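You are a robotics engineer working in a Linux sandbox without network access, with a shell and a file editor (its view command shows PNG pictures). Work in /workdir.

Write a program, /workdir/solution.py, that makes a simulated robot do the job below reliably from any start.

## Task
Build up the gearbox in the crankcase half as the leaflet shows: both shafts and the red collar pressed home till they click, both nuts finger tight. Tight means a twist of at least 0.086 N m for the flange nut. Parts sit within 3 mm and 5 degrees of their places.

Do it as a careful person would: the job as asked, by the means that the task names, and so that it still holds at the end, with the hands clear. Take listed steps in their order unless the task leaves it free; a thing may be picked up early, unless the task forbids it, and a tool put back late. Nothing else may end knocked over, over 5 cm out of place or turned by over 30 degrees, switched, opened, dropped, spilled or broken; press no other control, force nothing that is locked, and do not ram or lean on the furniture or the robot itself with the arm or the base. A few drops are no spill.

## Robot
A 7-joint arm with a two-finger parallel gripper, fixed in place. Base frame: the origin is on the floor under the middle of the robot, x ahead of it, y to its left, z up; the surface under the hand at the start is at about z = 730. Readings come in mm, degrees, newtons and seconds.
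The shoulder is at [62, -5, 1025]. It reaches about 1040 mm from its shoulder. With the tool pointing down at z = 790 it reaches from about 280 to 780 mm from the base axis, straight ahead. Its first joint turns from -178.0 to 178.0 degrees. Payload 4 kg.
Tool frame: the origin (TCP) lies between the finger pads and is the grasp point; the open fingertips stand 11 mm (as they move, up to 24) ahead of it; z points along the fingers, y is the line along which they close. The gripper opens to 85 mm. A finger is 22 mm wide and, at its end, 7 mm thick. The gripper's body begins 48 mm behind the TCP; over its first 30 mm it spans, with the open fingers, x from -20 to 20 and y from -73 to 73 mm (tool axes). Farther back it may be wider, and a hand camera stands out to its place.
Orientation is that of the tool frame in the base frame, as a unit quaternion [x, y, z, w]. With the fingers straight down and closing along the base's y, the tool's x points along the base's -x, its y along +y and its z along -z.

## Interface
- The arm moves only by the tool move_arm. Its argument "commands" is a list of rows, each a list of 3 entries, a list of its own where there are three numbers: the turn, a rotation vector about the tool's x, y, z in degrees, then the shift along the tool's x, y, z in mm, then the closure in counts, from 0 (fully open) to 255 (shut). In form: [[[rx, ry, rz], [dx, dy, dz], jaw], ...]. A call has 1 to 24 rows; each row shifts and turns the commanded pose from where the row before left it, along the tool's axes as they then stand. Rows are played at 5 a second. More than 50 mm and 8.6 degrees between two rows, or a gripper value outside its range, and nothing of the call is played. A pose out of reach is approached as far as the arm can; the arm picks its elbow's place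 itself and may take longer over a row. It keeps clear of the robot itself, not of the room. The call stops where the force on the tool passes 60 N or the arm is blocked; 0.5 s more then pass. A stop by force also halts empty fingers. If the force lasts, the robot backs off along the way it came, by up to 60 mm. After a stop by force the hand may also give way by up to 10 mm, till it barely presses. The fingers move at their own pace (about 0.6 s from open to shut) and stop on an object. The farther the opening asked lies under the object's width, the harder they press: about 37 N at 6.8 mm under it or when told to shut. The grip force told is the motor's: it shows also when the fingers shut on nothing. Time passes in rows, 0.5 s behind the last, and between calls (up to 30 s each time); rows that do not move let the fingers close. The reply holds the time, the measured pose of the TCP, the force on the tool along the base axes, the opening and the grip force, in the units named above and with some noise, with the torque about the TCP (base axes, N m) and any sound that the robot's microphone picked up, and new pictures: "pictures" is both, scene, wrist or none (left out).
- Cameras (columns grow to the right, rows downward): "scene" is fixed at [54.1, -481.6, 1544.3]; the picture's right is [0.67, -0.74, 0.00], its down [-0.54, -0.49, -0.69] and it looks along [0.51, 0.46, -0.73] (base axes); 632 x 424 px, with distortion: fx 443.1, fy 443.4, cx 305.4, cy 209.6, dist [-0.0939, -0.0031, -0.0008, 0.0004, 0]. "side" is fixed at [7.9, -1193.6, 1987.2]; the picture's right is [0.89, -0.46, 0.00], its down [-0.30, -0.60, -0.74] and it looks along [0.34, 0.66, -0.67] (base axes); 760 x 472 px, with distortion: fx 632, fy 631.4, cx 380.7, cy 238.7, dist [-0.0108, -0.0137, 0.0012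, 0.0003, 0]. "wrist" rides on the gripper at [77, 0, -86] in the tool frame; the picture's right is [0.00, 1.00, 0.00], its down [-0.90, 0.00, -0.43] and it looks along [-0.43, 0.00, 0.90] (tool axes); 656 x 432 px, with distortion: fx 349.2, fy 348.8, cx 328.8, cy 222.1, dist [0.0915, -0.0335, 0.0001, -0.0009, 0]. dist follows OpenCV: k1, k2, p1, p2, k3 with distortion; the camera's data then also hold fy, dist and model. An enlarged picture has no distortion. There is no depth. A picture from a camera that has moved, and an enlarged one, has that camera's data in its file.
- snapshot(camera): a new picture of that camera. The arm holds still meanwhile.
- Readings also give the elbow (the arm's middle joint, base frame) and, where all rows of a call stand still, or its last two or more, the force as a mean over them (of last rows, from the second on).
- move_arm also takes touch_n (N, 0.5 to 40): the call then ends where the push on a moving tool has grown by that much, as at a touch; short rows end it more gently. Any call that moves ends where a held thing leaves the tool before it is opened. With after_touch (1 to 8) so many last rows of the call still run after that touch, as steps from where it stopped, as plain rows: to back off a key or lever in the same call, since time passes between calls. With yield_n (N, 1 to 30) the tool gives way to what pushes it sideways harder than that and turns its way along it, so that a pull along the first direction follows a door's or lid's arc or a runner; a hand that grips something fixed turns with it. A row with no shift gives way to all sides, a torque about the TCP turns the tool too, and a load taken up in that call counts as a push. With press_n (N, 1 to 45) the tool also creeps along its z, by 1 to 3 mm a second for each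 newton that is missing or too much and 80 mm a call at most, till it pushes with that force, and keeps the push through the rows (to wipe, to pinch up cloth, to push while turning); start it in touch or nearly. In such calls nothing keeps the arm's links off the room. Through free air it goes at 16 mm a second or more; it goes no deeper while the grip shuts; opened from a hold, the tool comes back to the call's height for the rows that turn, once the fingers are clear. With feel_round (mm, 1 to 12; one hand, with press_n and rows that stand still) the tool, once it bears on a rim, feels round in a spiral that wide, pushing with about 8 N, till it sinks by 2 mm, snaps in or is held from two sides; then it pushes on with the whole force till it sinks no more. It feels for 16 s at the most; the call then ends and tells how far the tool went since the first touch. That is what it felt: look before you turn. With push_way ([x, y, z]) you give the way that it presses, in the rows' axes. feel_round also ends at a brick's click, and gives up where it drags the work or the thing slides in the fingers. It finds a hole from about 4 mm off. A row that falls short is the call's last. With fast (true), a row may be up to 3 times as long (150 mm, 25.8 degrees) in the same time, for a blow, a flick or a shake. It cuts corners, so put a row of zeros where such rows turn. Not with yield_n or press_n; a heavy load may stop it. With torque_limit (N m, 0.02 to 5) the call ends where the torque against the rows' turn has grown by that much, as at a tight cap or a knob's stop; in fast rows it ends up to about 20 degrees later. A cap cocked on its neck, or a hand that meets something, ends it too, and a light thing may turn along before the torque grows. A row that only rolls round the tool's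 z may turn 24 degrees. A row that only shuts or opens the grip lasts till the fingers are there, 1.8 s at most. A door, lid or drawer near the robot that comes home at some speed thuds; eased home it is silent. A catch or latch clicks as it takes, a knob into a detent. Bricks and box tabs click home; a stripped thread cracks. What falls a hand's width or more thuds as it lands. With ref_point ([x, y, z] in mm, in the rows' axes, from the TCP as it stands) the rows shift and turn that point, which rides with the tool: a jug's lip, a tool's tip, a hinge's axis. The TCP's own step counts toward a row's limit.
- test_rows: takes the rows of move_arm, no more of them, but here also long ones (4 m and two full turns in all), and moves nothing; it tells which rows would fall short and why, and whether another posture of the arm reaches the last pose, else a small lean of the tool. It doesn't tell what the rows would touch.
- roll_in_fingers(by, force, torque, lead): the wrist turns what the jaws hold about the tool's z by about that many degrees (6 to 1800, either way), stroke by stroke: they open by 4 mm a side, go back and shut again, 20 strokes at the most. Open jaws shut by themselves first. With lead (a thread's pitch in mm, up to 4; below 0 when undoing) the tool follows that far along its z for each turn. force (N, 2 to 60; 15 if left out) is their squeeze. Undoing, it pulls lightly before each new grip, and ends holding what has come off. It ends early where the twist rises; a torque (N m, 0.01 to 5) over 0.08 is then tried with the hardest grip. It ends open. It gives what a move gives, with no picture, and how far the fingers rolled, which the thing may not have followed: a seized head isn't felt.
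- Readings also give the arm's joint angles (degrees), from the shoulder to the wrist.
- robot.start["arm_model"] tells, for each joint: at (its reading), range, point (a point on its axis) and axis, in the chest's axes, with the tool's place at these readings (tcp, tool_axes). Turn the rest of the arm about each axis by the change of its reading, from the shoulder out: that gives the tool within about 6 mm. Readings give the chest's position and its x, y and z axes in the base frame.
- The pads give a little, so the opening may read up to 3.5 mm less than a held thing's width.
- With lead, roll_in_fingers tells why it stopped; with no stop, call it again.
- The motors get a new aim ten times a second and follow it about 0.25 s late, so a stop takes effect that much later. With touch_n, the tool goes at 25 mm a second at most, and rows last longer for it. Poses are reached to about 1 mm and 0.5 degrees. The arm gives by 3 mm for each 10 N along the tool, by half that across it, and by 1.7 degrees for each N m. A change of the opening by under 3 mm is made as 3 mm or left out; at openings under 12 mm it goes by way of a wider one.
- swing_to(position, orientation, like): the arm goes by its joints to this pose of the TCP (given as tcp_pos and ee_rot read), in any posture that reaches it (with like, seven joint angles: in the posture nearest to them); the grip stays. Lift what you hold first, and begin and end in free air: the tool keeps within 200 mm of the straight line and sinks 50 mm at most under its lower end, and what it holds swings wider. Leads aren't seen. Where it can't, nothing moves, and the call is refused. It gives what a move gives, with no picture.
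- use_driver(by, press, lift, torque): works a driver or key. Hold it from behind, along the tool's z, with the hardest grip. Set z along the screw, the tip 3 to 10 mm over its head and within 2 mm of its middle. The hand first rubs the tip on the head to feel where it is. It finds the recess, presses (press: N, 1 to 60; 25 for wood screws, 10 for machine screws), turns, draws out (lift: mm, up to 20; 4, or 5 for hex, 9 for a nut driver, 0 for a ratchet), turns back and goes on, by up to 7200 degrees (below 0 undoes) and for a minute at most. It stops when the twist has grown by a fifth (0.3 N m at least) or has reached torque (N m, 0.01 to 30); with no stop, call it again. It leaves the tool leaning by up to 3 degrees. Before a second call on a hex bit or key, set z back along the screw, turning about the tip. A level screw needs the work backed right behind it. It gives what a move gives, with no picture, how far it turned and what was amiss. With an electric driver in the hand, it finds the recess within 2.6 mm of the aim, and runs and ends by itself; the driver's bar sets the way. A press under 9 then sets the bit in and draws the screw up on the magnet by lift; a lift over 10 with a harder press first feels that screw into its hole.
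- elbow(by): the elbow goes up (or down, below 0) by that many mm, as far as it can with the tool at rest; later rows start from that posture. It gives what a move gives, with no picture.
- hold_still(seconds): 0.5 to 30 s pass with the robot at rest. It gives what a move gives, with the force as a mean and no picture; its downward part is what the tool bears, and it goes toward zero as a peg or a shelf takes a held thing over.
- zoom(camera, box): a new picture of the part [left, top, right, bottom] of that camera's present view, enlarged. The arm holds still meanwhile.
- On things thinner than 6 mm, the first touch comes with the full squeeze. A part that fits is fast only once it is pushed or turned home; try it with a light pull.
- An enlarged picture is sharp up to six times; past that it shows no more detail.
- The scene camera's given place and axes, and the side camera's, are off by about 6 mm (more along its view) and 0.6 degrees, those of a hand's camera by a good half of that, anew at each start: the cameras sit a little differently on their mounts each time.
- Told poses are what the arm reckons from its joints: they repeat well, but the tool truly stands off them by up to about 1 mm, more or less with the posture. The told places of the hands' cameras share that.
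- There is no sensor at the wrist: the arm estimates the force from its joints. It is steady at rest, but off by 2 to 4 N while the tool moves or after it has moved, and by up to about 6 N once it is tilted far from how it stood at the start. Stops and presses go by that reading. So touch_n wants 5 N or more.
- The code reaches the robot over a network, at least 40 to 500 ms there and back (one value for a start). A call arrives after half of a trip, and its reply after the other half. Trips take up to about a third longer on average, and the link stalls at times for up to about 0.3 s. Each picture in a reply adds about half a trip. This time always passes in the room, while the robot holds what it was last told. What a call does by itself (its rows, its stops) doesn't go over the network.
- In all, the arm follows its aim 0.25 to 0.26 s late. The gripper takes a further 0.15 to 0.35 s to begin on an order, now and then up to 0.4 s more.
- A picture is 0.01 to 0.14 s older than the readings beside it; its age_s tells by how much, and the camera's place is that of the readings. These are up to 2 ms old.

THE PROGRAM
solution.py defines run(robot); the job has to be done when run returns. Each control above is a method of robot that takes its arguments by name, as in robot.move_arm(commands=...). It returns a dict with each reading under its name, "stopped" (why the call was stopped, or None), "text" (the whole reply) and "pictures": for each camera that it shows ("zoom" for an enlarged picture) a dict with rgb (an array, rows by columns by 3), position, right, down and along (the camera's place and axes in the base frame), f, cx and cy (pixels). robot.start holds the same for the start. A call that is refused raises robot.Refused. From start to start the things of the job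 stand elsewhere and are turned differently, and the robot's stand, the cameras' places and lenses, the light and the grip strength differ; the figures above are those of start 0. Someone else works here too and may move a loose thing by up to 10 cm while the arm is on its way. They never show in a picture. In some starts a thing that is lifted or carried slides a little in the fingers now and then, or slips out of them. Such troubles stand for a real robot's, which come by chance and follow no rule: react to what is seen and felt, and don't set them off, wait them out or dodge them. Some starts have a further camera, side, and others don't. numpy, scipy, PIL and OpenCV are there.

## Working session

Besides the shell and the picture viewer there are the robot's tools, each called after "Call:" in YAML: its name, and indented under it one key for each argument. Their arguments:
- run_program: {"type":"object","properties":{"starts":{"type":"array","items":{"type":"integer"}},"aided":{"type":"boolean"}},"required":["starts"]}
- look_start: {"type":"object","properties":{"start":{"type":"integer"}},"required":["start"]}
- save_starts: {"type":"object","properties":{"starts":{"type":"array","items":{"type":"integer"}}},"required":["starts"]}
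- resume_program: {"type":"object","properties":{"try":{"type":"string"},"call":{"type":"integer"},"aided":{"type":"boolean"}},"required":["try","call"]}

Start 0 reads:
time_s: 0.0
tcp_pos: [398.1, 234.6, 1109.4]
ee_rot: [-0.002, 1.0, 0.0, 0.0]
force: [0.0, 0.0, 0.0]
ft_torque: [0.0, 0.0, 0.0]
gripper_width: 85.1
grip_force: 0.0
joint angles: [25.7, 14.0, -11.9, 79.0, 2.8, 87.3, 142.8]
elbow: [153.0, 37.9, 1432.9]
chest position: [-0.0, -0.2, 1024.7]
chest axes: [[1.0, -0.0004, 0.0], [0.0004, 1.0, 0.0], [0.0, 0.0, 1.0]]
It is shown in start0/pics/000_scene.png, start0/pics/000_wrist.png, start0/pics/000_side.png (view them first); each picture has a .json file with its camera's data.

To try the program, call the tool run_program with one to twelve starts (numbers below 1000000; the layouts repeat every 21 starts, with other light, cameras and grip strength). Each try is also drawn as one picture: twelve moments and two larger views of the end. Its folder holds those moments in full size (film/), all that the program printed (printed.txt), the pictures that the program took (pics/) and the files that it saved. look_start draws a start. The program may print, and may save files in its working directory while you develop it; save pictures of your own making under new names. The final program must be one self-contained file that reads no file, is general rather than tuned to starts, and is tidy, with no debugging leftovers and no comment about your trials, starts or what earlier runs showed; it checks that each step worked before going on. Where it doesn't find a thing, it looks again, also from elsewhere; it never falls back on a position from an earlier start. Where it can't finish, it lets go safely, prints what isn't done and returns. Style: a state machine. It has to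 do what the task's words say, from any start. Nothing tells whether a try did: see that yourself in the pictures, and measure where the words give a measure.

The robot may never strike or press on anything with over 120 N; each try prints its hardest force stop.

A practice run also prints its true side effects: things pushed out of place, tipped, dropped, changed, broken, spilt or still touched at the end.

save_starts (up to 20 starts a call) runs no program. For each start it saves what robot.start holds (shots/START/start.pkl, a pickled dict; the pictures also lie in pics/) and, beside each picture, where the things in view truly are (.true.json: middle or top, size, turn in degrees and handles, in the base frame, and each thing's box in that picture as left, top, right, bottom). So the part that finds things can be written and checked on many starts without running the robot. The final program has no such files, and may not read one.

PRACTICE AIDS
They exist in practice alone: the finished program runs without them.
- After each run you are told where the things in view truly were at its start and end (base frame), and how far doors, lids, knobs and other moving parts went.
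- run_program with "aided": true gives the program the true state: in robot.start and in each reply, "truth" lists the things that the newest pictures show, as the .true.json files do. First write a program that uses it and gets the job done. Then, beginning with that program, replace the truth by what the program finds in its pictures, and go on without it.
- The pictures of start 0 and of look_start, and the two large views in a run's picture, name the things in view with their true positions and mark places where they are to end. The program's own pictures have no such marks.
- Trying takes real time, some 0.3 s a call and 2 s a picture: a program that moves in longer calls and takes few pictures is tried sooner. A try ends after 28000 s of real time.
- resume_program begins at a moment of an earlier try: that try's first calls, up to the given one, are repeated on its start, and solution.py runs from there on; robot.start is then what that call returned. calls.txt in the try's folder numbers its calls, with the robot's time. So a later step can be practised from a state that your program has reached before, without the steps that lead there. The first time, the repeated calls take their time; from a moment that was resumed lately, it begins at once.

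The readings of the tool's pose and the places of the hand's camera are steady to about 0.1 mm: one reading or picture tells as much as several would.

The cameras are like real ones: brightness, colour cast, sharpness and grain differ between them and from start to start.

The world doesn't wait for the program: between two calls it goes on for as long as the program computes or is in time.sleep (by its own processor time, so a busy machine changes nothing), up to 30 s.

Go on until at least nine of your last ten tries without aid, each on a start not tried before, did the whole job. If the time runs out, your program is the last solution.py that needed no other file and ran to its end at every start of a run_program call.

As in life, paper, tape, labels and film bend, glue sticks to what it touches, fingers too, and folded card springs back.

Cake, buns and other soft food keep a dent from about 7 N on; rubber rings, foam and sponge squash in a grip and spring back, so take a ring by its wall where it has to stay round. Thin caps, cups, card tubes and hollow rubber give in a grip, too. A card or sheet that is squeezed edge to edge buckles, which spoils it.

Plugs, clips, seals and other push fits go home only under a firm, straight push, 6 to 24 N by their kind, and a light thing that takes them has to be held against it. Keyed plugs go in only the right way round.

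```bash
cd /workdir && ls -laR . | head -50 && cat start0/pics/*.json; nproc; free -g; python3 -c "import cv2, scipy, numpy, sys; print(cv2.__version__, scipy.__version__, numpy.__version__, sys.version)"
```

```text
.:
total 16
drwxr-xr-x  4 agent agent 4096 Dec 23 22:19 .
drwxr-xr-x 22 root  root  4096 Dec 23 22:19 ..
drwxr-xr-x  2 agent agent 4096 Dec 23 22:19 pics
drwxr-xr-x  3 agent agent 4096 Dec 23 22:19 start0

./pics:
total 8
drwxr-xr-x 2 agent agent 4096 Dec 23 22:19 .
drwxr-xr-x 4 agent agent 4096 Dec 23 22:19 ..

./start0:
total 12
drwxr-xr-x 3 agent agent 4096 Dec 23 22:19 .
drwxr-xr-x 4 agent agent 4096 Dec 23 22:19 ..
drwxr-xr-x 2 agent agent 4096 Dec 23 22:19 pics

./start0/pics:
total 1296
drwxr-xr-x 2 agent agent   4096 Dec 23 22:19 .
drwxr-xr-x 3 agent agent   4096 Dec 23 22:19 ..
-rw-r--r-- 1 agent agent    276 Jan  1  1970 000_scene.json
-rw-r--r-- 1 agent agent 434432 Jan  1  1970 000_scene.png
-rw-r--r-- 1 agent agent    275 Jan  1  1970 000_side.json
-rw-r--r-- 1 agent agent 496496 Jan  1  1970 000_side.png
-rw-r--r-- 1 agent agent    274 Jan  1  1970 000_wrist.json
-rw-r--r-- 1 agent agent 364753 Jan  1  1970 000_wrist.png
{"position": [54.1, -481.6, 1544.3], "right": [0.6711, -0.7414, 0.0], "down": [-0.5378, -0.4868, -0.6883], "along": [0.5103, 0.4619, -0.7254], "f": 443.1, "cx": 305.4, "cy": 209.6, "fy": 443.4, "dist": [-0.0939, -0.0031, -0.0008, 0.0004, 0], "model": "radial", "age_s": 0.017}{"position": [7.9, -1193.6, 1987.2], "right": [0.8904, -0.4551, 0.0], "down": [-0.3042, -0.5951, -0.7439], "along": [0.3386, 0.6624, -0.6683], "f": 632.0, "cx": 380.7, "cy": 238.7, "fy": 631.4, "dist": [-0.0108, -0.0137, 0.0012, 0.0003, 0], "model": "radial", "age_s": 0.018}{"position": [322.1, 233.8, 1195.6], "right": [-0.0015, 1.0, -0.0012], "down": [0.9032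, 0.0019, 0.4291], "along": [0.4291, -0.0004, -0.9032], "f": 349.2, "cx": 328.8, "cy": 222.1, "fy": 348.8, "dist": [0.0915, -0.0335, 0.0001, -0.0009, 0], "model": "radial", "age_s": 0.031}2
               total        used        free      shared  buff/cache   available
Mem:               3           0           3           0           0           3
Swap:              0           0           0
4.12.0 1.16.1 2.3.5 3.13.15 (main, Aug  5 2026, 12:25:43) [GCC 15.3.0]
```

View /workdir/start0/pics/000_scene.png

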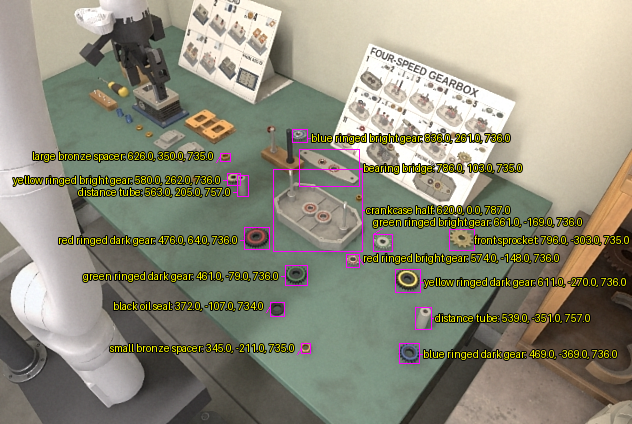

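View /workdir/start0/pics/000_wrist.png

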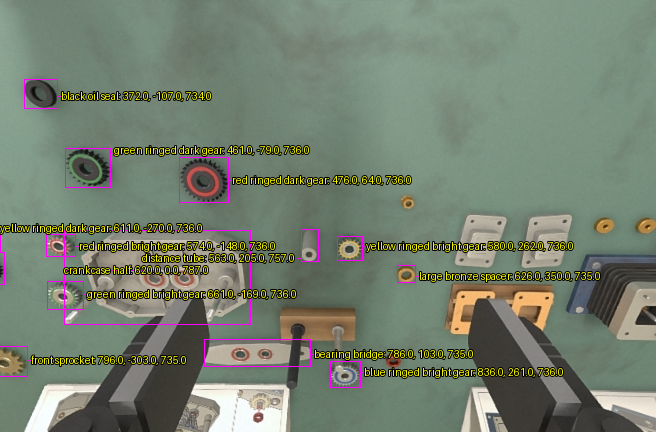

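View /workdir/start0/pics/000_side.png

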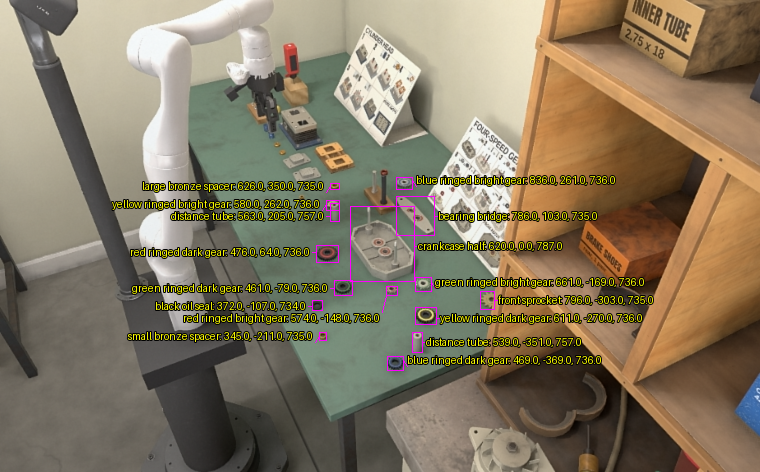

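Call:
save_starts:
  starts: [0,1,2,3,4,5,6,7,8,9,10,11,12,13,14,15,16,17,18,19]

```text
shots/0: start.pkl, pics/000_scene.true.json, pics/000_wrist.true.json, pics/000_side.true.json
shots/1: start.pkl, pics/000_scene.true.json, pics/000_wrist.true.json, pics/000_side.true.json
shots/2: start.pkl, pics/000_scene.true.json, pics/000_wrist.true.json, pics/000_side.true.json
shots/3: start.pkl, pics/000_scene.true.json, pics/000_wrist.true.json, pics/000_side.true.json
shots/4: start.pkl, pics/000_scene.true.json, pics/000_wrist.true.json, pics/000_side.true.json
shots/5: start.pkl, pics/000_scene.true.json, pics/000_wrist.true.json, pics/000_side.true.json
shots/6: start.pkl, pics/000_scene.true.json, pics/000_wrist.true.json, pics/000_side.true.json
shots/7: start.pkl, pics/000_scene.true.json, pics/000_wrist.true.json, pics/000_side.true.json
shots/8: start.pkl, pics/000_scene.true.json, pics/000_wrist.true.json, pics/000_side.true.json
shots/9: start.pkl, pics/000_scene.true.json, pics/000_wrist.true.json, pics/000_side.true.json
shots/10: start.pkl, pics/000_scene.true.json, pics/000_wrist.true.json, pics/000_side.true.json
shots/11: start.pkl, pics/000_scene.true.json, pics/000_wrist.true.json, pics/000_side.true.json
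shots/12: start.pkl, pics/000_scene.true.json, pics/000_wrist.true.json, pics/000_side.true.json
shots/13: start.pkl, pics/000_scene.true.json, pics/000_wrist.true.json, pics/000_side.true.json
shots/14: start.pkl, pics/000_scene.true.json, pics/000_wrist.true.json, pics/000_side.true.json
shots/15: start.pkl, pics/000_scene.true.json, pics/000_wrist.true.json, pics/000_side.true.json
shots/16: start.pkl, pics/000_scene.true.json, pics/000_wrist.true.json, pics/000_side.true.json
shots/17: start.pkl, pics/000_scene.true.json, pics/000_wrist.true.json, pics/000_side.true.json
shots/18: start.pkl, pics/000_scene.true.json, pics/000_wrist.true.json, pics/000_side.true.json
shots/19: start.pkl, pics/000_scene.true.json, pics/000_wrist.true.json, pics/000_side.true.json
```

```bash
cd /workdir && ls -R shots | head -30; ls pics | head
```

```text
shots:
0
1
10
11
12
13
14
15
16
17
18
19
2
3
4
5
6
7
8
9

shots/0:
pics
start.pkl

shots/0/pics:
000_scene.json
000_scene.png
000_scene.true.json
```

```bash
cd /workdir && cat shots/0/pics/000_scene.true.json; echo; cat shots/0/pics/000_wrist.true.json; echo; python3 -c "
import pickle
d=pickle.load(open('shots/0/start.pkl','rb'))
for k,v in d.items():
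    if k=='pictures':
        for c,p in v.items(): print(c,{a:(b if a!='rgb' else b.shape) for a,b in p.items()})
    else: print(k,v)
"
```

```text
{"time_s": 0.0, "things": [{"name": "crankcase half", "centre": [620.0, 0.0, 787.0], "size": [216.0, 135.0, 114.0], "yaw": -90.0, "tilt": 0, "foot_top_z": [730.0, 844.0], "box": [273, 169, 362, 251]}, {"name": "red ringed bright gear", "centre": [574.0, -148.0, 736.0], "size": [31.0, 31.0, 12.0], "yaw": 20.0, "tilt": 0, "foot_top_z": [730.0, 742.0], "box": [346, 254, 359, 267]}, {"name": "red ringed dark gear", "centre": [476.0, 64.0, 736.0], "size": [59.0, 59.0, 12.0], "yaw": -113.0, "tilt": 0, "foot_top_z": [730.0, 742.0], "box": [244, 227, 269, 249]}, {"name": "yellow ringed bright gear", "centre": [580.0, 262.0, 736.0], "size": [37.0, 37.0, 12.0], "yaw": 174.0, "tilt": 0, "foot_top_z": [730.0, 742.0], "box": [227, 173, 240, 185]}, {"name": "yellow ringed dark gear", "centre": [611.0, -270.0, 736.0], "size": [53.0, 53.0, 12.0], "yaw": -172.0, "tilt": 0, "foot_top_z": [730.0, 742.0], "box": [395, 269, 420, 292]}, {"name": "green ringed bright gear", "centre": [661.0, -169.0, 736.0], "size": [43.0, 43.0, 12.0], "yaw": -49.0, "tilt": 0, "foot_top_z": [730.0, 742.0], "box": [373, 234, 392, 251]}, {"name": "green ringed dark gear", "centre": [461.0, -79.0, 736.0], "size": [47.0, 47.0, 12.0], "yaw": -156.0, "tilt": 0, "foot_top_z": [730.0, 742.0], "box": [285, 265, 307, 285]}, {"name": "blue ringed bright gear", "centre": [836.0, 261.0, 736.0], "size": [51.0, 51.0, 12.0], "yaw": -37.0, "tilt": 0, "foot_top_z": [730.0, 742.0], "box": [292, 129, 307, 142]}, {"name": "blue ringed dark gear", "centre": [469.0, -369.0, 736.0], "size": [39.0, 39.0, 12.0], "yaw": 51.0, "tilt": 0, "foot_top_z": [730.0, 742.0], "box": [399, 343, 419,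 363]}, {"name": "small bronze spacer", "centre": [345.0, -211.0, 735.0], "size": [19.0, 19.0, 10.0], "yaw": -144.0, "tilt": 0, "foot_top_z": [730.0, 740.0], "box": [301, 343, 310, 353]}, {"name": "large bronze spacer", "centre": [626.0, 350.0, 735.0], "size": [26.0, 26.0, 10.0], "yaw": 157.0, "tilt": 0, "foot_top_z": [730.0, 740.0], "box": [220, 153, 230, 161]}, {"name": "distance tube", "centre": [563.0, 205.0, 757.0], "size": [21.0, 21.0, 55.0], "yaw": -36.0, "tilt": 0, "foot_top_z": [730.0, 785.0], "box": [237, 175, 248, 196]}, {"name": "distance tube", "centre": [539.0, -351.0, 757.0], "size": [21.0, 21.0, 55.0], "yaw": -66.0, "tilt": 0, "foot_top_z": [730.0, 785.0], "box": [415, 307, 431, 329]}, {"name": "bearing bridge", "centre": [786.0, 103.0, 735.0], "size": [194.0, 46.0, 10.0], "yaw": -89.0, "tilt": 0, "foot_top_z": [730.0, 740.0], "box": [299, 149, 359, 186]}, {"name": "black oil seal", "centre": [372.0, -107.0, 734.0], "size": [30.0, 30.0, 8.0], "yaw": 80.0, "tilt": 0, "foot_top_z": [730.0, 738.0], "box": [270, 302, 284, 316]}, {"name": "front sprocket", "centre": [796.0, -303.0, 735.0], "size": [58.0, 58.0, 10.0], "yaw": 4.0, "tilt": 0, "foot_top_z": [730.0, 740.0], "box": [449, 229, 474, 250]}]}
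{"time_s": 0.0, "things": [{"name": "crankcase half", "centre": [620.0, 0.0, 787.0], "size": [216.0, 135.0, 114.0], "yaw": -90.0, "tilt": 0, "foot_top_z": [730.0, 844.0], "box": [64, 230, 250, 324]}, {"name": "red ringed bright gear", "centre": [574.0, -148.0, 736.0], "size": [31.0, 31.0, 12.0], "yaw": 20.0, "tilt": 0, "foot_top_z": [730.0, 742.0], "box": [46, 234, 75, 256]}, {"name": "red ringed dark gear", "centre": [476.0, 64.0, 736.0], "size": [59.0, 59.0, 12.0], "yaw": -113.0, "tilt": 0, "foot_top_z": [730.0, 742.0], "box": [179, 157, 228, 202]}, {"name": "yellow ringed bright gear", "centre": [580.0, 262.0, 736.0], "size": [37.0, 37.0, 12.0], "yaw": 174.0, "tilt": 0, "foot_top_z": [730.0, 742.0], "box": [337, 236, 362, 260]}, {"name": "yellow ringed dark gear", "centre": [611.0, -270.0, 736.0], "size": [53.0, 53.0, 12.0], "yaw": -172.0, "tilt": 0, "foot_top_z": [730.0, 742.0], "box": [-15, 252, 4, 284]}, {"name": "green ringed bright gear", "centre": [661.0, -169.0, 736.0], "size": [43.0, 43.0, 12.0], "yaw": -49.0, "tilt": 0, "foot_top_z": [730.0, 742.0], "box": [47, 281, 83, 309]}, {"name": "green ringed dark gear", "centre": [461.0, -79.0, 736.0], "size": [47.0, 47.0, 12.0], "yaw": -156.0, "tilt": 0, "foot_top_z": [730.0, 742.0], "box": [65, 148, 110, 187]}, {"name": "blue ringed bright gear", "centre": [836.0, 261.0, 736.0], "size": [51.0, 51.0, 12.0], "yaw": -37.0, "tilt": 0, "foot_top_z": [730.0, 742.0], "box": [330, 361, 360, 387]}, {"name": "blue ringed dark gear", "centre": [469.0, -369.0, 736.0], "size": [39.0, 39.0, 12.0], "yaw": 51.0, "tilt": 0, "foot_top_z": [730.0, 742.0]}, {"name": "small bronze spacer", "centre": [345.0, -211.0, 735.0], "size": [19.0, 19.0, 10.0], "yaw": -144.0, "tilt": 0, "foot_top_z": [730.0, 740.0]}, {"name": "large bronze spacer",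 "centre": [626.0, 350.0, 735.0], "size": [26.0, 26.0, 10.0], "yaw": 157.0, "tilt": 0, "foot_top_z": [730.0, 740.0], "box": [397, 265, 415, 282]}, {"name": "distance tube", "centre": [563.0, 205.0, 757.0], "size": [21.0, 21.0, 55.0], "yaw": -36.0, "tilt": 0, "foot_top_z": [730.0, 785.0], "box": [301, 229, 318, 261]}, {"name": "distance tube", "centre": [539.0, -351.0, 757.0], "size": [21.0, 21.0, 55.0], "yaw": -66.0, "tilt": 0, "foot_top_z": [730.0, 785.0]}, {"name": "bearing bridge", "centre": [786.0, 103.0, 735.0], "size": [194.0, 46.0, 10.0], "yaw": -89.0, "tilt": 0, "foot_top_z": [730.0, 740.0], "box": [204, 339, 310, 366]}, {"name": "black oil seal", "centre": [372.0, -107.0, 734.0], "size": [30.0, 30.0, 8.0], "yaw": 80.0, "tilt": 0, "foot_top_z": [730.0, 738.0], "box": [24, 79, 57, 108]}, {"name": "front sprocket", "centre": [796.0, -303.0, 735.0], "size": [58.0, 58.0, 10.0], "yaw": 4.0, "tilt": 0, "foot_top_z": [730.0, 740.0], "box": [-16, 346, 27, 376]}]}
stopped None
text time_s: 0.0
tcp_pos: [398.1, 234.6, 1109.4]
ee_rot: [-0.002, 1.0, 0.0, 0.0]
force: [0.0, 0.0, 0.0]
ft_torque: [0.0, 0.0, 0.0]
gripper_width: 85.1
grip_force: 0.0
joint angles: [25.7, 14.0, -11.9, 79.0, 2.8, 87.3, 142.8]
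elbow: [153.0, 37.9, 1432.9]
chest position: [-0.0, -0.2, 1024.7]
chest axes: [[1.0, -0.0004, 0.0], [0.0004, 1.0, 0.0], [0.0, 0.0, 1.0]]
time_s 0.0
tcp_pos [398.1, 234.6, 1109.4]
ee_rot [-0.002, 1.0, 0.0, 0.0]
force [0.0, 0.0, 0.0]
ft_torque [0.0, 0.0, 0.0]
gripper_width 85.1
grip_force 0.0
joint angles [25.7, 14.0, -11.9, 79.0, 2.8, 87.3, 142.8]
elbow [153.0, 37.9, 1432.9]
chest position [-0.0, -0.2, 1024.7]
chest axes [[1.0, -0.0004, 0.0], [0.0004, 1.0, 0.0], [0.0, 0.0, 1.0]]
scene {'position': array([  54.1, -481.6, 1544.3]), 'right': array([ 0.6711, -0.7414,  0.    ]), 'down': array([-0.5378, -0.4868, -0.6883]), 'along': array([ 0.5103,  0.4619, -0.7254]), 'f': 443.1, 'cx': 305.4, 'cy': 209.6, 'fy': 443.4, 'dist': array([-0.0939, -0.0031, -0.0008,  0.0004,  0.    ]), 'model': 'radial', 'age_s': 0.017, 'rgb': (424, 632, 3)}
wrist {'position': array([ 322.1,  233.8, 1195.6]), 'right': array([-0.0015,  1.    , -0.0012]), 'down': array([0.9032, 0.0019, 0.4291]), 'along': array([ 4.291e-01, -4.000e-04, -9.032e-01]), 'f': 349.2, 'cx': 328.8, 'cy': 222.1, 'fy': 348.8, 'dist': array([ 0.0915, -0.0335,  0.0001, -0.0009,  0.    ]), 'model': 'radial', 'age_s': 0.031, 'rgb': (432, 656, 3)}
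side {'position': array([    7.9, -1193.6,  1987.2]), 'right': array([ 0.8904, -0.4551,  0.    ]), 'down': array([-0.3042, -0.5951, -0.7439]), 'along': array([ 0.3386,  0.6624, -0.6683]), 'f': 632.0, 'cx': 380.7, 'cy': 238.7, 'fy': 631.4, 'dist': array([-0.0108, -0.0137,  0.0012,  0.0003,  0.    ]), 'model': 'radial', 'age_s': 0.018, 'rgb': (472, 760, 3)}
arm_model {'at': [25.74, 13.96, -11.9, 79.04, 2.84, 87.29, 142.76], 'range': [[-175.0, 175.0], [-126.0, 126.0], [-175.0, 175.0], [2.0, 145.0], [-175.0, 175.0], [-117.0, 117.0], [-175.0, 175.0]], 'point': [[60.0, 0.0, -128.4], [62.3, -4.8, 0.0], [110.8, 11.4, 204.2], [152.7, 38.5, 408.7], [314.1, 170.2, 399.1], [398.0, 234.6, 394.1], [397.9, 234.8, 226.7]], 'axis': [[0.0, 0.0, 1.0], [-0.4342, 0.9008, 0.0], [-0.2173, -0.1047, -0.9705], [-0.6052, 0.7945, 0.0497], [-0.7932, -0.6071, 0.0473], [-0.6078, 0.7941, 0.0002], [0.0001, -0.0002, 1.0]], 'slides': [False, False, False, False, False, False, False], 'tcp': [397.9, 234.8, 84.6], 'tool_axes': [[-1.0, -0.0033, 0.0001], [-0.0034, 1.0, 0.0002], [-0.0001, 0.0002, -1.0]]}
```

View /workdir/shots/0/pics/000_scene.png

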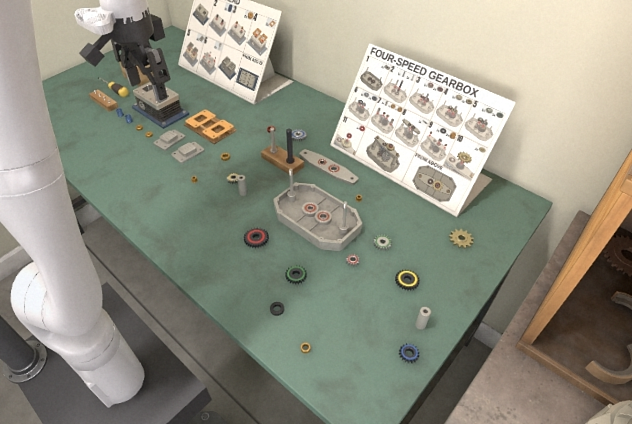

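```bash
cd /workdir && cat > solution.py <<'E'
import numpy as np
def run(robot):
    for box in ([325,35,525,220],[335,55,430,125],[405,70,520,150],[330,100,430,175],[395,125,505,215],[255,115,375,255],[262,120,322,175]):
        r=robot.zoom(camera='scene',box=box)
        p=r['pictures']['zoom']
        print({a:(b if a!='rgb' else b.shape) for a,b in p.items()})
    print(r['text'])
    print([a for a in dir(robot)])
E
```

```text
(no output)
```

Call:
run_program:
  starts: [0]
  aided: true

```text
start 0: the program ran to its end; ended at 1 s after 7 calls; force stops 0; side effects: none; picture: runs/002_start0/film.png
truly, at the start (base frame, mm): crankcase half middle [620.0, 0.0, 787.0], turned -90.0 degrees; red ringed bright gear middle [574.0, -148.0, 736.0], turned 20.0 degrees; red ringed dark gear middle [476.0, 64.0, 736.0], turned -113.0 degrees; yellow ringed bright gear middle [580.0, 262.0, 736.0], turned 174.0 degrees; yellow ringed dark gear middle [611.0, -270.0, 736.0], turned -172.0 degrees; green ringed bright gear middle [661.0, -169.0, 736.0], turned -49.0 degrees; green ringed dark gear middle [461.0, -79.0, 736.0], turned -156.0 degrees; blue ringed bright gear middle [836.0, 261.0, 736.0], turned -37.0 degrees; blue ringed dark gear middle [469.0, -369.0, 736.0], turned 51.0 degrees; small bronze spacer middle [345.0, -211.0, 735.0], turned -144.0 degrees; large bronze spacer middle [626.0, 350.0, 735.0], turned 157.0 degrees; distance tube middle [563.0, 205.0, 757.0], turned -36.0 degrees; distance tube middle [539.0, -351.0, 757.0], turned -66.0 degrees; bearing bridge middle [786.0, 103.0, 735.0], turned -89.0 degrees; black oil seal middle [372.0, -107.0, 734.0], turned 80.0 degrees; front sprocket middle [796.0,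 -303.0, 735.0], turned 4.0 degrees
truly, at the end (base frame, mm): crankcase half middle [620.0, 0.0, 787.0], turned -90.0 degrees; red ringed bright gear middle [574.0, -148.0, 736.0], turned 20.0 degrees; red ringed dark gear middle [476.0, 64.0, 736.0], turned -113.0 degrees; yellow ringed bright gear middle [580.0, 262.0, 736.0], turned 174.0 degrees; yellow ringed dark gear middle [611.0, -270.0, 736.0], turned -172.0 degrees; green ringed bright gear middle [661.0, -169.0, 736.0], turned -49.0 degrees; green ringed dark gear middle [461.0, -79.0, 736.0], turned -156.0 degrees; blue ringed bright gear middle [836.0, 261.0, 736.0], turned -37.0 degrees; blue ringed dark gear middle [469.0, -369.0, 736.0], turned 51.0 degrees; small bronze spacer middle [345.0, -211.0, 735.0], turned -144.0 degrees; large bronze spacer middle [626.0, 350.0, 735.0], turned 157.0 degrees; distance tube middle [563.0, 205.0, 757.0], turned -36.0 degrees; distance tube middle [539.0, -351.0, 757.0], turned -66.0 degrees; bearing bridge middle [786.0, 103.0, 735.0], turned -89.0 degrees; black oil seal middle [372.0, -107.0, 734.0], turned 80.0 degrees; front sprocket middle [796.0, -303.0, 735.0], turned 4.0 degrees
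{'position': array([  54.1, -481.6, 1544.3]), 'right': array([ 0.6711, -0.7414,  0.    ]), 'down': array([-0.5378, -0.4868, -0.6883]), 'along': array([ 0.5103,  0.4619, -0.7254]), 'f': 970.4, 'cx': 43.9, 'cy': 397.7, 'age_s': 0.03, 'rgb': (421, 632, 3)}
{'position': array([  54.1, -481.6, 1544.3]), 'right': array([ 0.6711, -0.7414,  0.    ]), 'down': array([-0.5378, -0.4868, -0.6883]), 'along': array([ 0.5103,  0.4619, -0.7254]), 'f': 2572.2, 'cx': -138.8, 'cy': 913.5, 'age_s': 0.047, 'rgb': (421, 632, 3)}
{'position': array([  54.1, -481.6, 1544.3]), 'right': array([ 0.6711, -0.7414,  0.    ]), 'down': array([-0.5378, -0.4868, -0.6883]), 'along': array([ 0.5103,  0.4619, -0.7254]), 'f': 2216.0, 'cx': -489.6, 'cy': 720.8, 'age_s': 0.031, 'rgb': (421, 632, 3)}
{'position': array([  54.1, -481.6, 1544.3]), 'right': array([ 0.6711, -0.7414,  0.    ]), 'down': array([-0.5378, -0.4868, -0.6883]), 'along': array([ 0.5103,  0.4619, -0.7254]), 'f': 2448.3, 'cx': -100.9, 'cy': 612.6, 'age_s': 0.018, 'rgb': (421, 632, 3)}
{'position': array([  54.1, -481.6, 1544.3]), 'right': array([ 0.6711, -0.7414,  0.    ]), 'down': array([-0.5378, -0.4868, -0.6883]), 'along': array([ 0.5103,  0.4619, -0.7254]), 'f': 2028.0, 'cx': -357.3, 'cy': 395.6, 'age_s': 0.035, 'rgb': (421, 632, 3)}
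{'position': array([  54.1, -481.6, 1544.3]), 'right': array([ 0.6711, -0.7414,  0.    ]), 'down': array([-0.5378, -0.4868, -0.6883]), 'along': array([ 0.5103,  0.4619, -0.7254]), 'f': 1327.3, 'cx': 287.0, 'cy': 284.7, 'age_s': 0.042, 'rgb': (421, 632, 3)}
{'position': array([  54.1, -481.6, 1544.3]), 'right': array([ 0.6711, -0.7414,  0.    ]), 'down': array([-0.5378, -0.4868, -0.6883]), 'along': array([ 0.5103,  0.4619, -0.7254]), 'f': 3375.5, 'cx': 418.8, 'cy': 685.1, 'age_s': 0.016, 'rgb': (421, 632, 3)}
7.62 times; it has an f, cx and cy of its own
['Refused', '__class__', '__delattr__', '__dict__', '__dir__', '__doc__', '__eq__', '__firstlineno__', '__format__', '__ge__', '__getattr__', '__getattribute__', '__getstate__', '__gt__', '__hash__', '__init__', '__init_subclass__', '__le__', '__lt__', '__module__', '__ne__', '__new__', '__reduce__', '__reduce_ex__', '__repr__', '__setattr__', '__sizeof__', '__static_attributes__', '__str__', '__subclasshook__', '__weakref__', '_answer', '_n', 'start']
```

```bash
cd /workdir && ls -R runs/002_start0; cat runs/002_start0/calls.txt
```

```text
runs/002_start0:
calls.txt
film
film.png
pics
printed.txt
solution.py

runs/002_start0/film:
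00_0s.png
01_0s.png
02_0s.png
03_0s.png
04_0s.png
05_0s.png
06_1s.png
07_1s.png
08_1s.png
09_1s.png
10_1s.png
11_1s.png

runs/002_start0/pics:
000_scene.json
000_scene.png
000_side.json
000_side.png
000_wrist.json
000_wrist.png
001_zoom.json
001_zoom.png
002_zoom.json
002_zoom.png
003_zoom.json
003_zoom.png
004_zoom.json
004_zoom.png
005_zoom.json
005_zoom.png
006_zoom.json
006_zoom.png
007_zoom.json
007_zoom.png
1 0.1 s zoom
2 0.2 s zoom
3 0.4 s zoom
4 0.5 s zoom
5 0.7 s zoom
6 0.8 s zoom
7 0.9 s zoom
```

View /workdir/runs/002_start0/film.png

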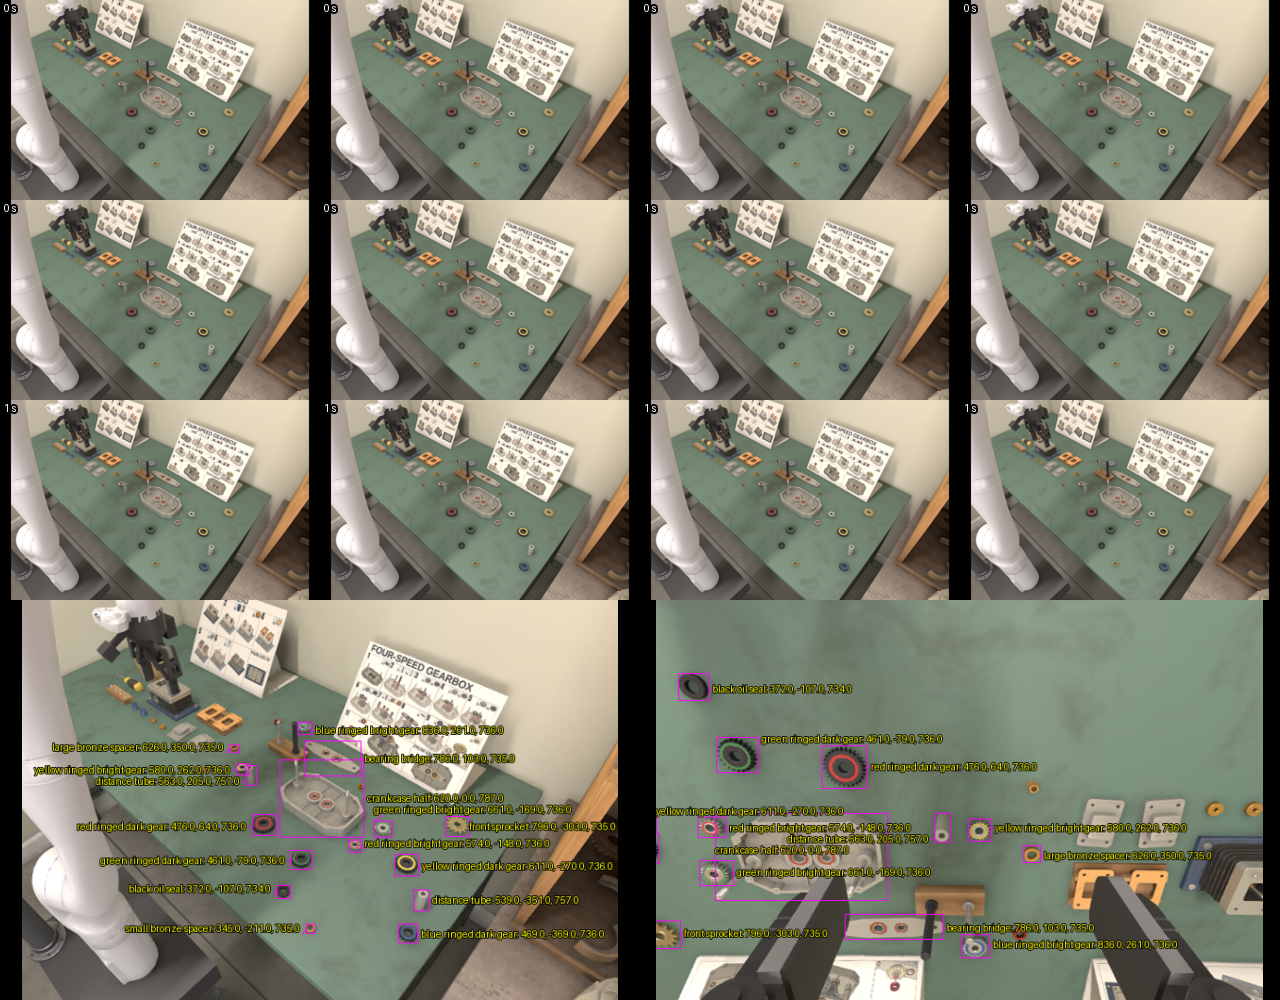

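```bash
cd /workdir && mkdir -p my && python3 -c "
from PIL import Image
ims=[Image.open(f'runs/002_start0/pics/00{i}_zoom.png') for i in range(2,8)]
W,H=ims[0].size
o=Image.new('RGB',(W*2,H*3))
for i,im in enumerate(ims): o.paste(im,((i%2)*W,(i//2)*H))
o.save('my/a.png')
"
```

```text
(no output)
```

View /workdir/my/a.png

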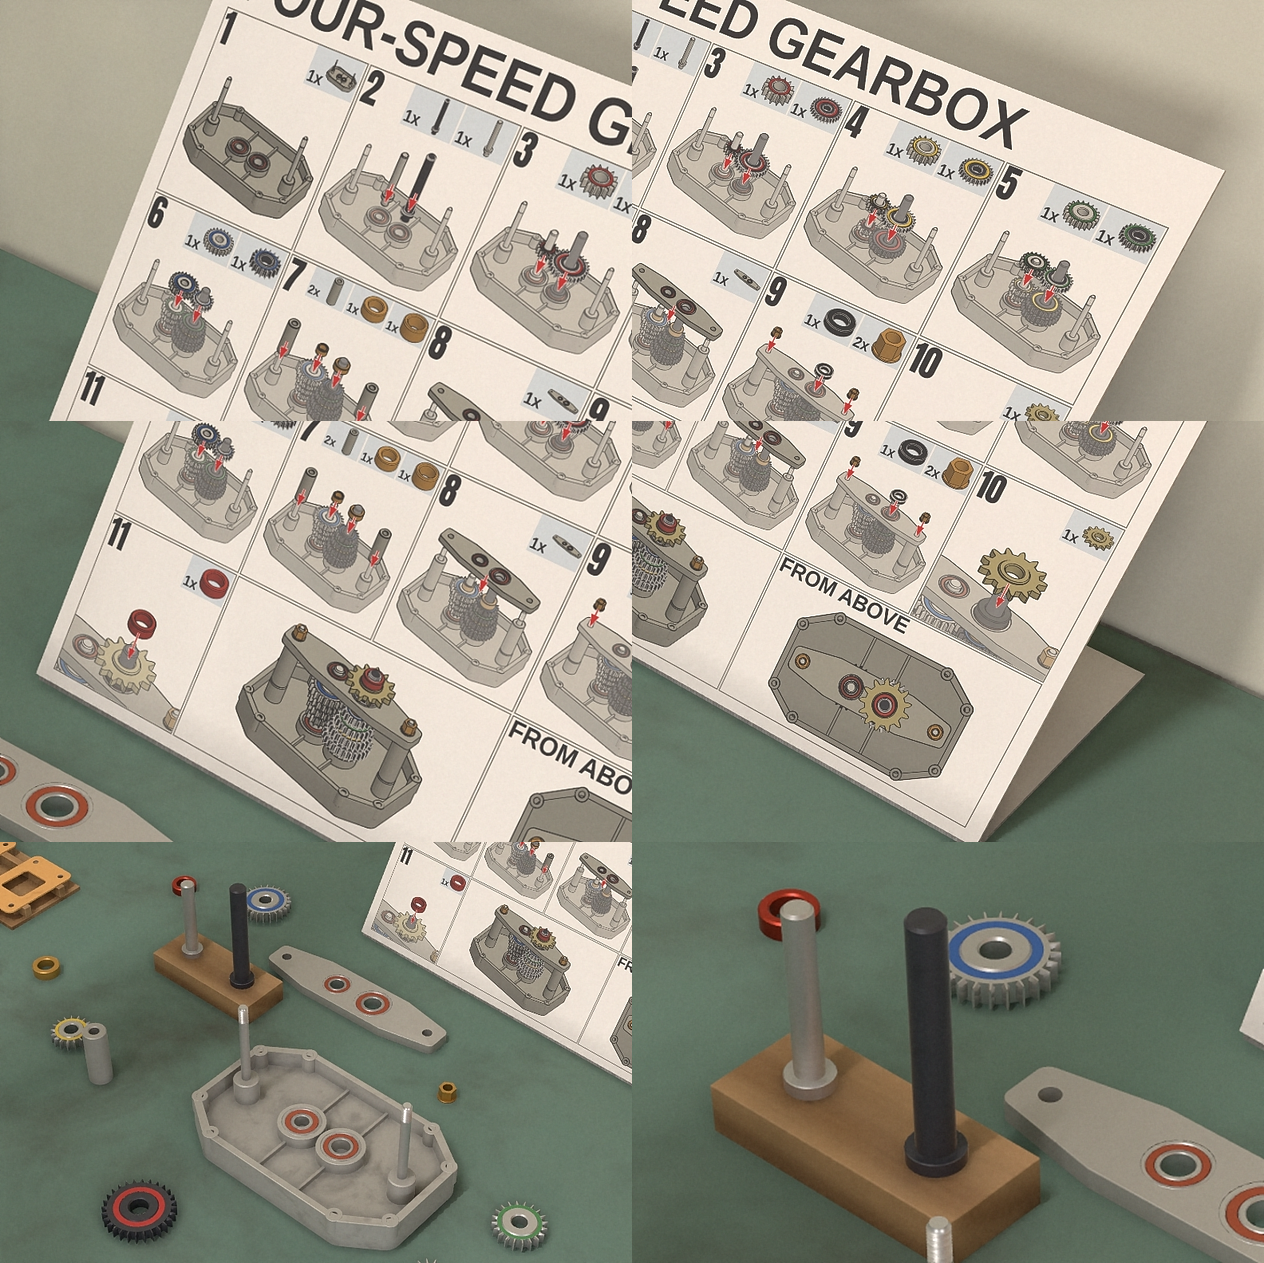

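```bash
cd /workdir && python3 -c "
from PIL import Image
import json,pickle
o=Image.new('RGB',(632*3,424*3))
for i in range(9):
    im=Image.open(f'shots/{i+1}/pics/000_scene.png'); print(im.size)
    o.paste(im,((i%3)*632,(i//3)*424))
o.save('my/a.png')
for i in range(20):
    d=pickle.load(open(f'shots/{i}/start.pkl','rb'))
    t=json.load(open(f'shots/{i}/pics/000_scene.true.json'))['things']
    print(i,d['tcp_pos'],d['ee_rot'],d['chest position'],d['pictures']['scene']['position'],list(d['pictures']),len(t),t[0]['centre'],t[0]['yaw'],t[0]['foot_top_z'])
"
```

```text
(632, 424)
(632, 424)
(632, 424)
(632, 424)
(632, 424)
(632, 424)
(632, 424)
(632, 424)
(632, 424)
0 [398.1, 234.6, 1109.4] [-0.002, 1.0, 0.0, 0.0] [-0.0, -0.2, 1024.7] [  54.1 -481.6 1544.3] ['scene', 'wrist', 'side'] 16 [620.0, 0.0, 787.0] -90.0 [730.0, 844.0]
1 [539.4, 65.9, 998.8] [0.0, 1.0, 0.0, 0.0] [0.1, -0.1, 1024.8] [ 375.9 -509.1 1678.8] ['scene', 'wrist', 'side'] 16 [674.0, -3.0, 787.0] -69.0 [730.0, 844.0]
2 [337.0, -380.0, 1029.9] [0.001, 1.0, -0.001, 0.0] [0.1, -0.0, 1024.8] [  26.9  862.6 1716.3] ['scene', 'wrist', 'side'] 16 [618.0, -23.0, 787.0] -91.0 [730.0, 844.0]
3 [433.4, -326.8, 1062.1] [-0.002, 1.0, -0.001, 0.0] [-0.1, -0.1, 1024.8] [ 163.2  691.8 1439.7] ['scene', 'wrist', 'side'] 16 [619.0, 13.0, 787.0] -90.0 [730.0, 844.0]
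4 [373.2, -222.5, 1129.0] [0.001, 1.0, 0.0, -0.001] [-0.0, 0.0, 1024.7] [ 230.6  463.2 1655.4] ['scene', 'wrist', 'side'] 16 [621.0, -15.0, 787.0] -89.0 [730.0, 844.0]
5 [395.6, -234.2, 1101.6] [0.001, 1.0, 0.0, 0.0] [-0.2, 0.0, 1024.9] [ 250.5  617.8 1580.6] ['scene', 'wrist', 'side'] 16 [644.0, 31.0, 787.0] -89.0 [730.0, 844.0]
6 [459.7, 15.1, 1032.1] [0.0, 1.0, 0.0, 0.0] [-0.0, 0.0, 1024.8] [  82.8  641.6 1377.2] ['scene', 'wrist', 'side'] 16 [605.0, 1.0, 787.0] -91.0 [730.0, 844.0]
7 [458.4, 259.1, 985.7] [0.001, 1.0, 0.0, 0.001] [0.0, -0.1, 1024.6] [ -10.4 -420.8 1536. ] ['scene', 'wrist', 'side'] 16 [624.0, 128.0, 787.0] -180.0 [730.0, 844.0]
8 [476.7, 67.7, 1050.2] [0.0, 1.0, 0.0, -0.001] [-0.1, 0.0, 1024.7] [ 408.9 -444.1 1645.1] ['scene', 'wrist', 'side'] 16 [620.0, 100.0, 787.0] -90.0 [730.0, 844.0]
9 [434.2, -103.0, 1081.7] [0.0, 1.0, 0.0, 0.0] [-0.1, 0.2, 1024.7] [-254.   687.  1563.3] ['scene', 'wrist', 'side'] 16 [593.0, -144.0, 787.0] -84.0 [730.0, 844.0]
10 [459.7, 3.2, 1077.2] [0.0, 1.0, 0.0, 0.0] [0.2, -0.0, 1024.7] [ -28.8  567.4 1434.4] ['scene', 'wrist', 'side'] 16 [638.0, 8.0, 787.0] -91.0 [730.0, 844.0]
11 [421.3, -184.5, 1107.1] [0.0, 1.0, 0.0, 0.0] [0.0, 0.2, 1024.9] [ 327.3  615.5 1617.1] ['scene', 'wrist', 'side'] 16 [620.0, 27.0, 787.0] -88.0 [730.0, 844.0]
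12 [310.7, -339.2, 1065.2] [0.0, 1.0, 0.0, 0.0] [-0.1, 0.1, 1025.0] [ 284.7  517.8 1572.1] ['scene', 'wrist', 'side'] 16 [597.0, -66.0, 787.0] -180.0 [730.0, 844.0]
13 [396.6, 169.0, 1031.5] [0.0, 1.0, 0.0, 0.0] [0.1, -0.0, 1024.5] [ 105.1 -735.5 1943.2] ['scene', 'wrist', 'side'] 16 [623.0, -127.0, 787.0] -97.0 [730.0, 844.0]
14 [520.1, 49.8, 1024.6] [0.001, 1.0, 0.0, 0.001] [-0.0, 0.1, 1024.8] [ 293.6  887.  1458.5] ['scene', 'wrist', 'side'] 16 [617.0, 48.0, 787.0] -92.0 [730.0, 844.0]
15 [449.4, 96.6, 1071.3] [0.0, 1.0, 0.0, 0.0] [-0.0, 0.1, 1024.9] [ 379.  -481.2 1672.8] ['scene', 'wrist', 'side'] 16 [601.0, 15.0, 787.0] -85.0 [730.0, 844.0]
16 [431.1, 154.0, 1027.4] [0.001, 1.0, 0.0, 0.0] [-0.0, 0.1, 1024.8] [ -64.1 -630.5 1416.2] ['scene', 'wrist', 'side'] 16 [587.0, -33.0, 787.0] -88.0 [730.0, 844.0]
17 [408.7, 209.0, 1108.6] [0.0, 1.0, -0.001, 0.001] [-0.0, 0.0, 1024.8] [ 344.5 -682.8 1449.1] ['scene', 'wrist', 'side'] 16 [648.0, -24.0, 787.0] -86.0 [730.0, 844.0]
18 [457.1, -53.9, 1094.1] [0.001, 1.0, 0.001, 0.001] [-0.1, 0.0, 1024.7] [ 107.5  868.6 1777.7] ['scene', 'wrist', 'side'] 16 [608.0, -68.0, 787.0] -94.0 [730.0, 844.0]
19 [484.6, -33.9, 1031.9] [0.001, 1.0, -0.001, 0.0] [0.0, -0.0, 1024.8] [ 462.4  712.6 1525.1] ['scene', 'wrist', 'side'] 16 [572.0, 120.0, 787.0] -176.0 [730.0, 844.0]
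```

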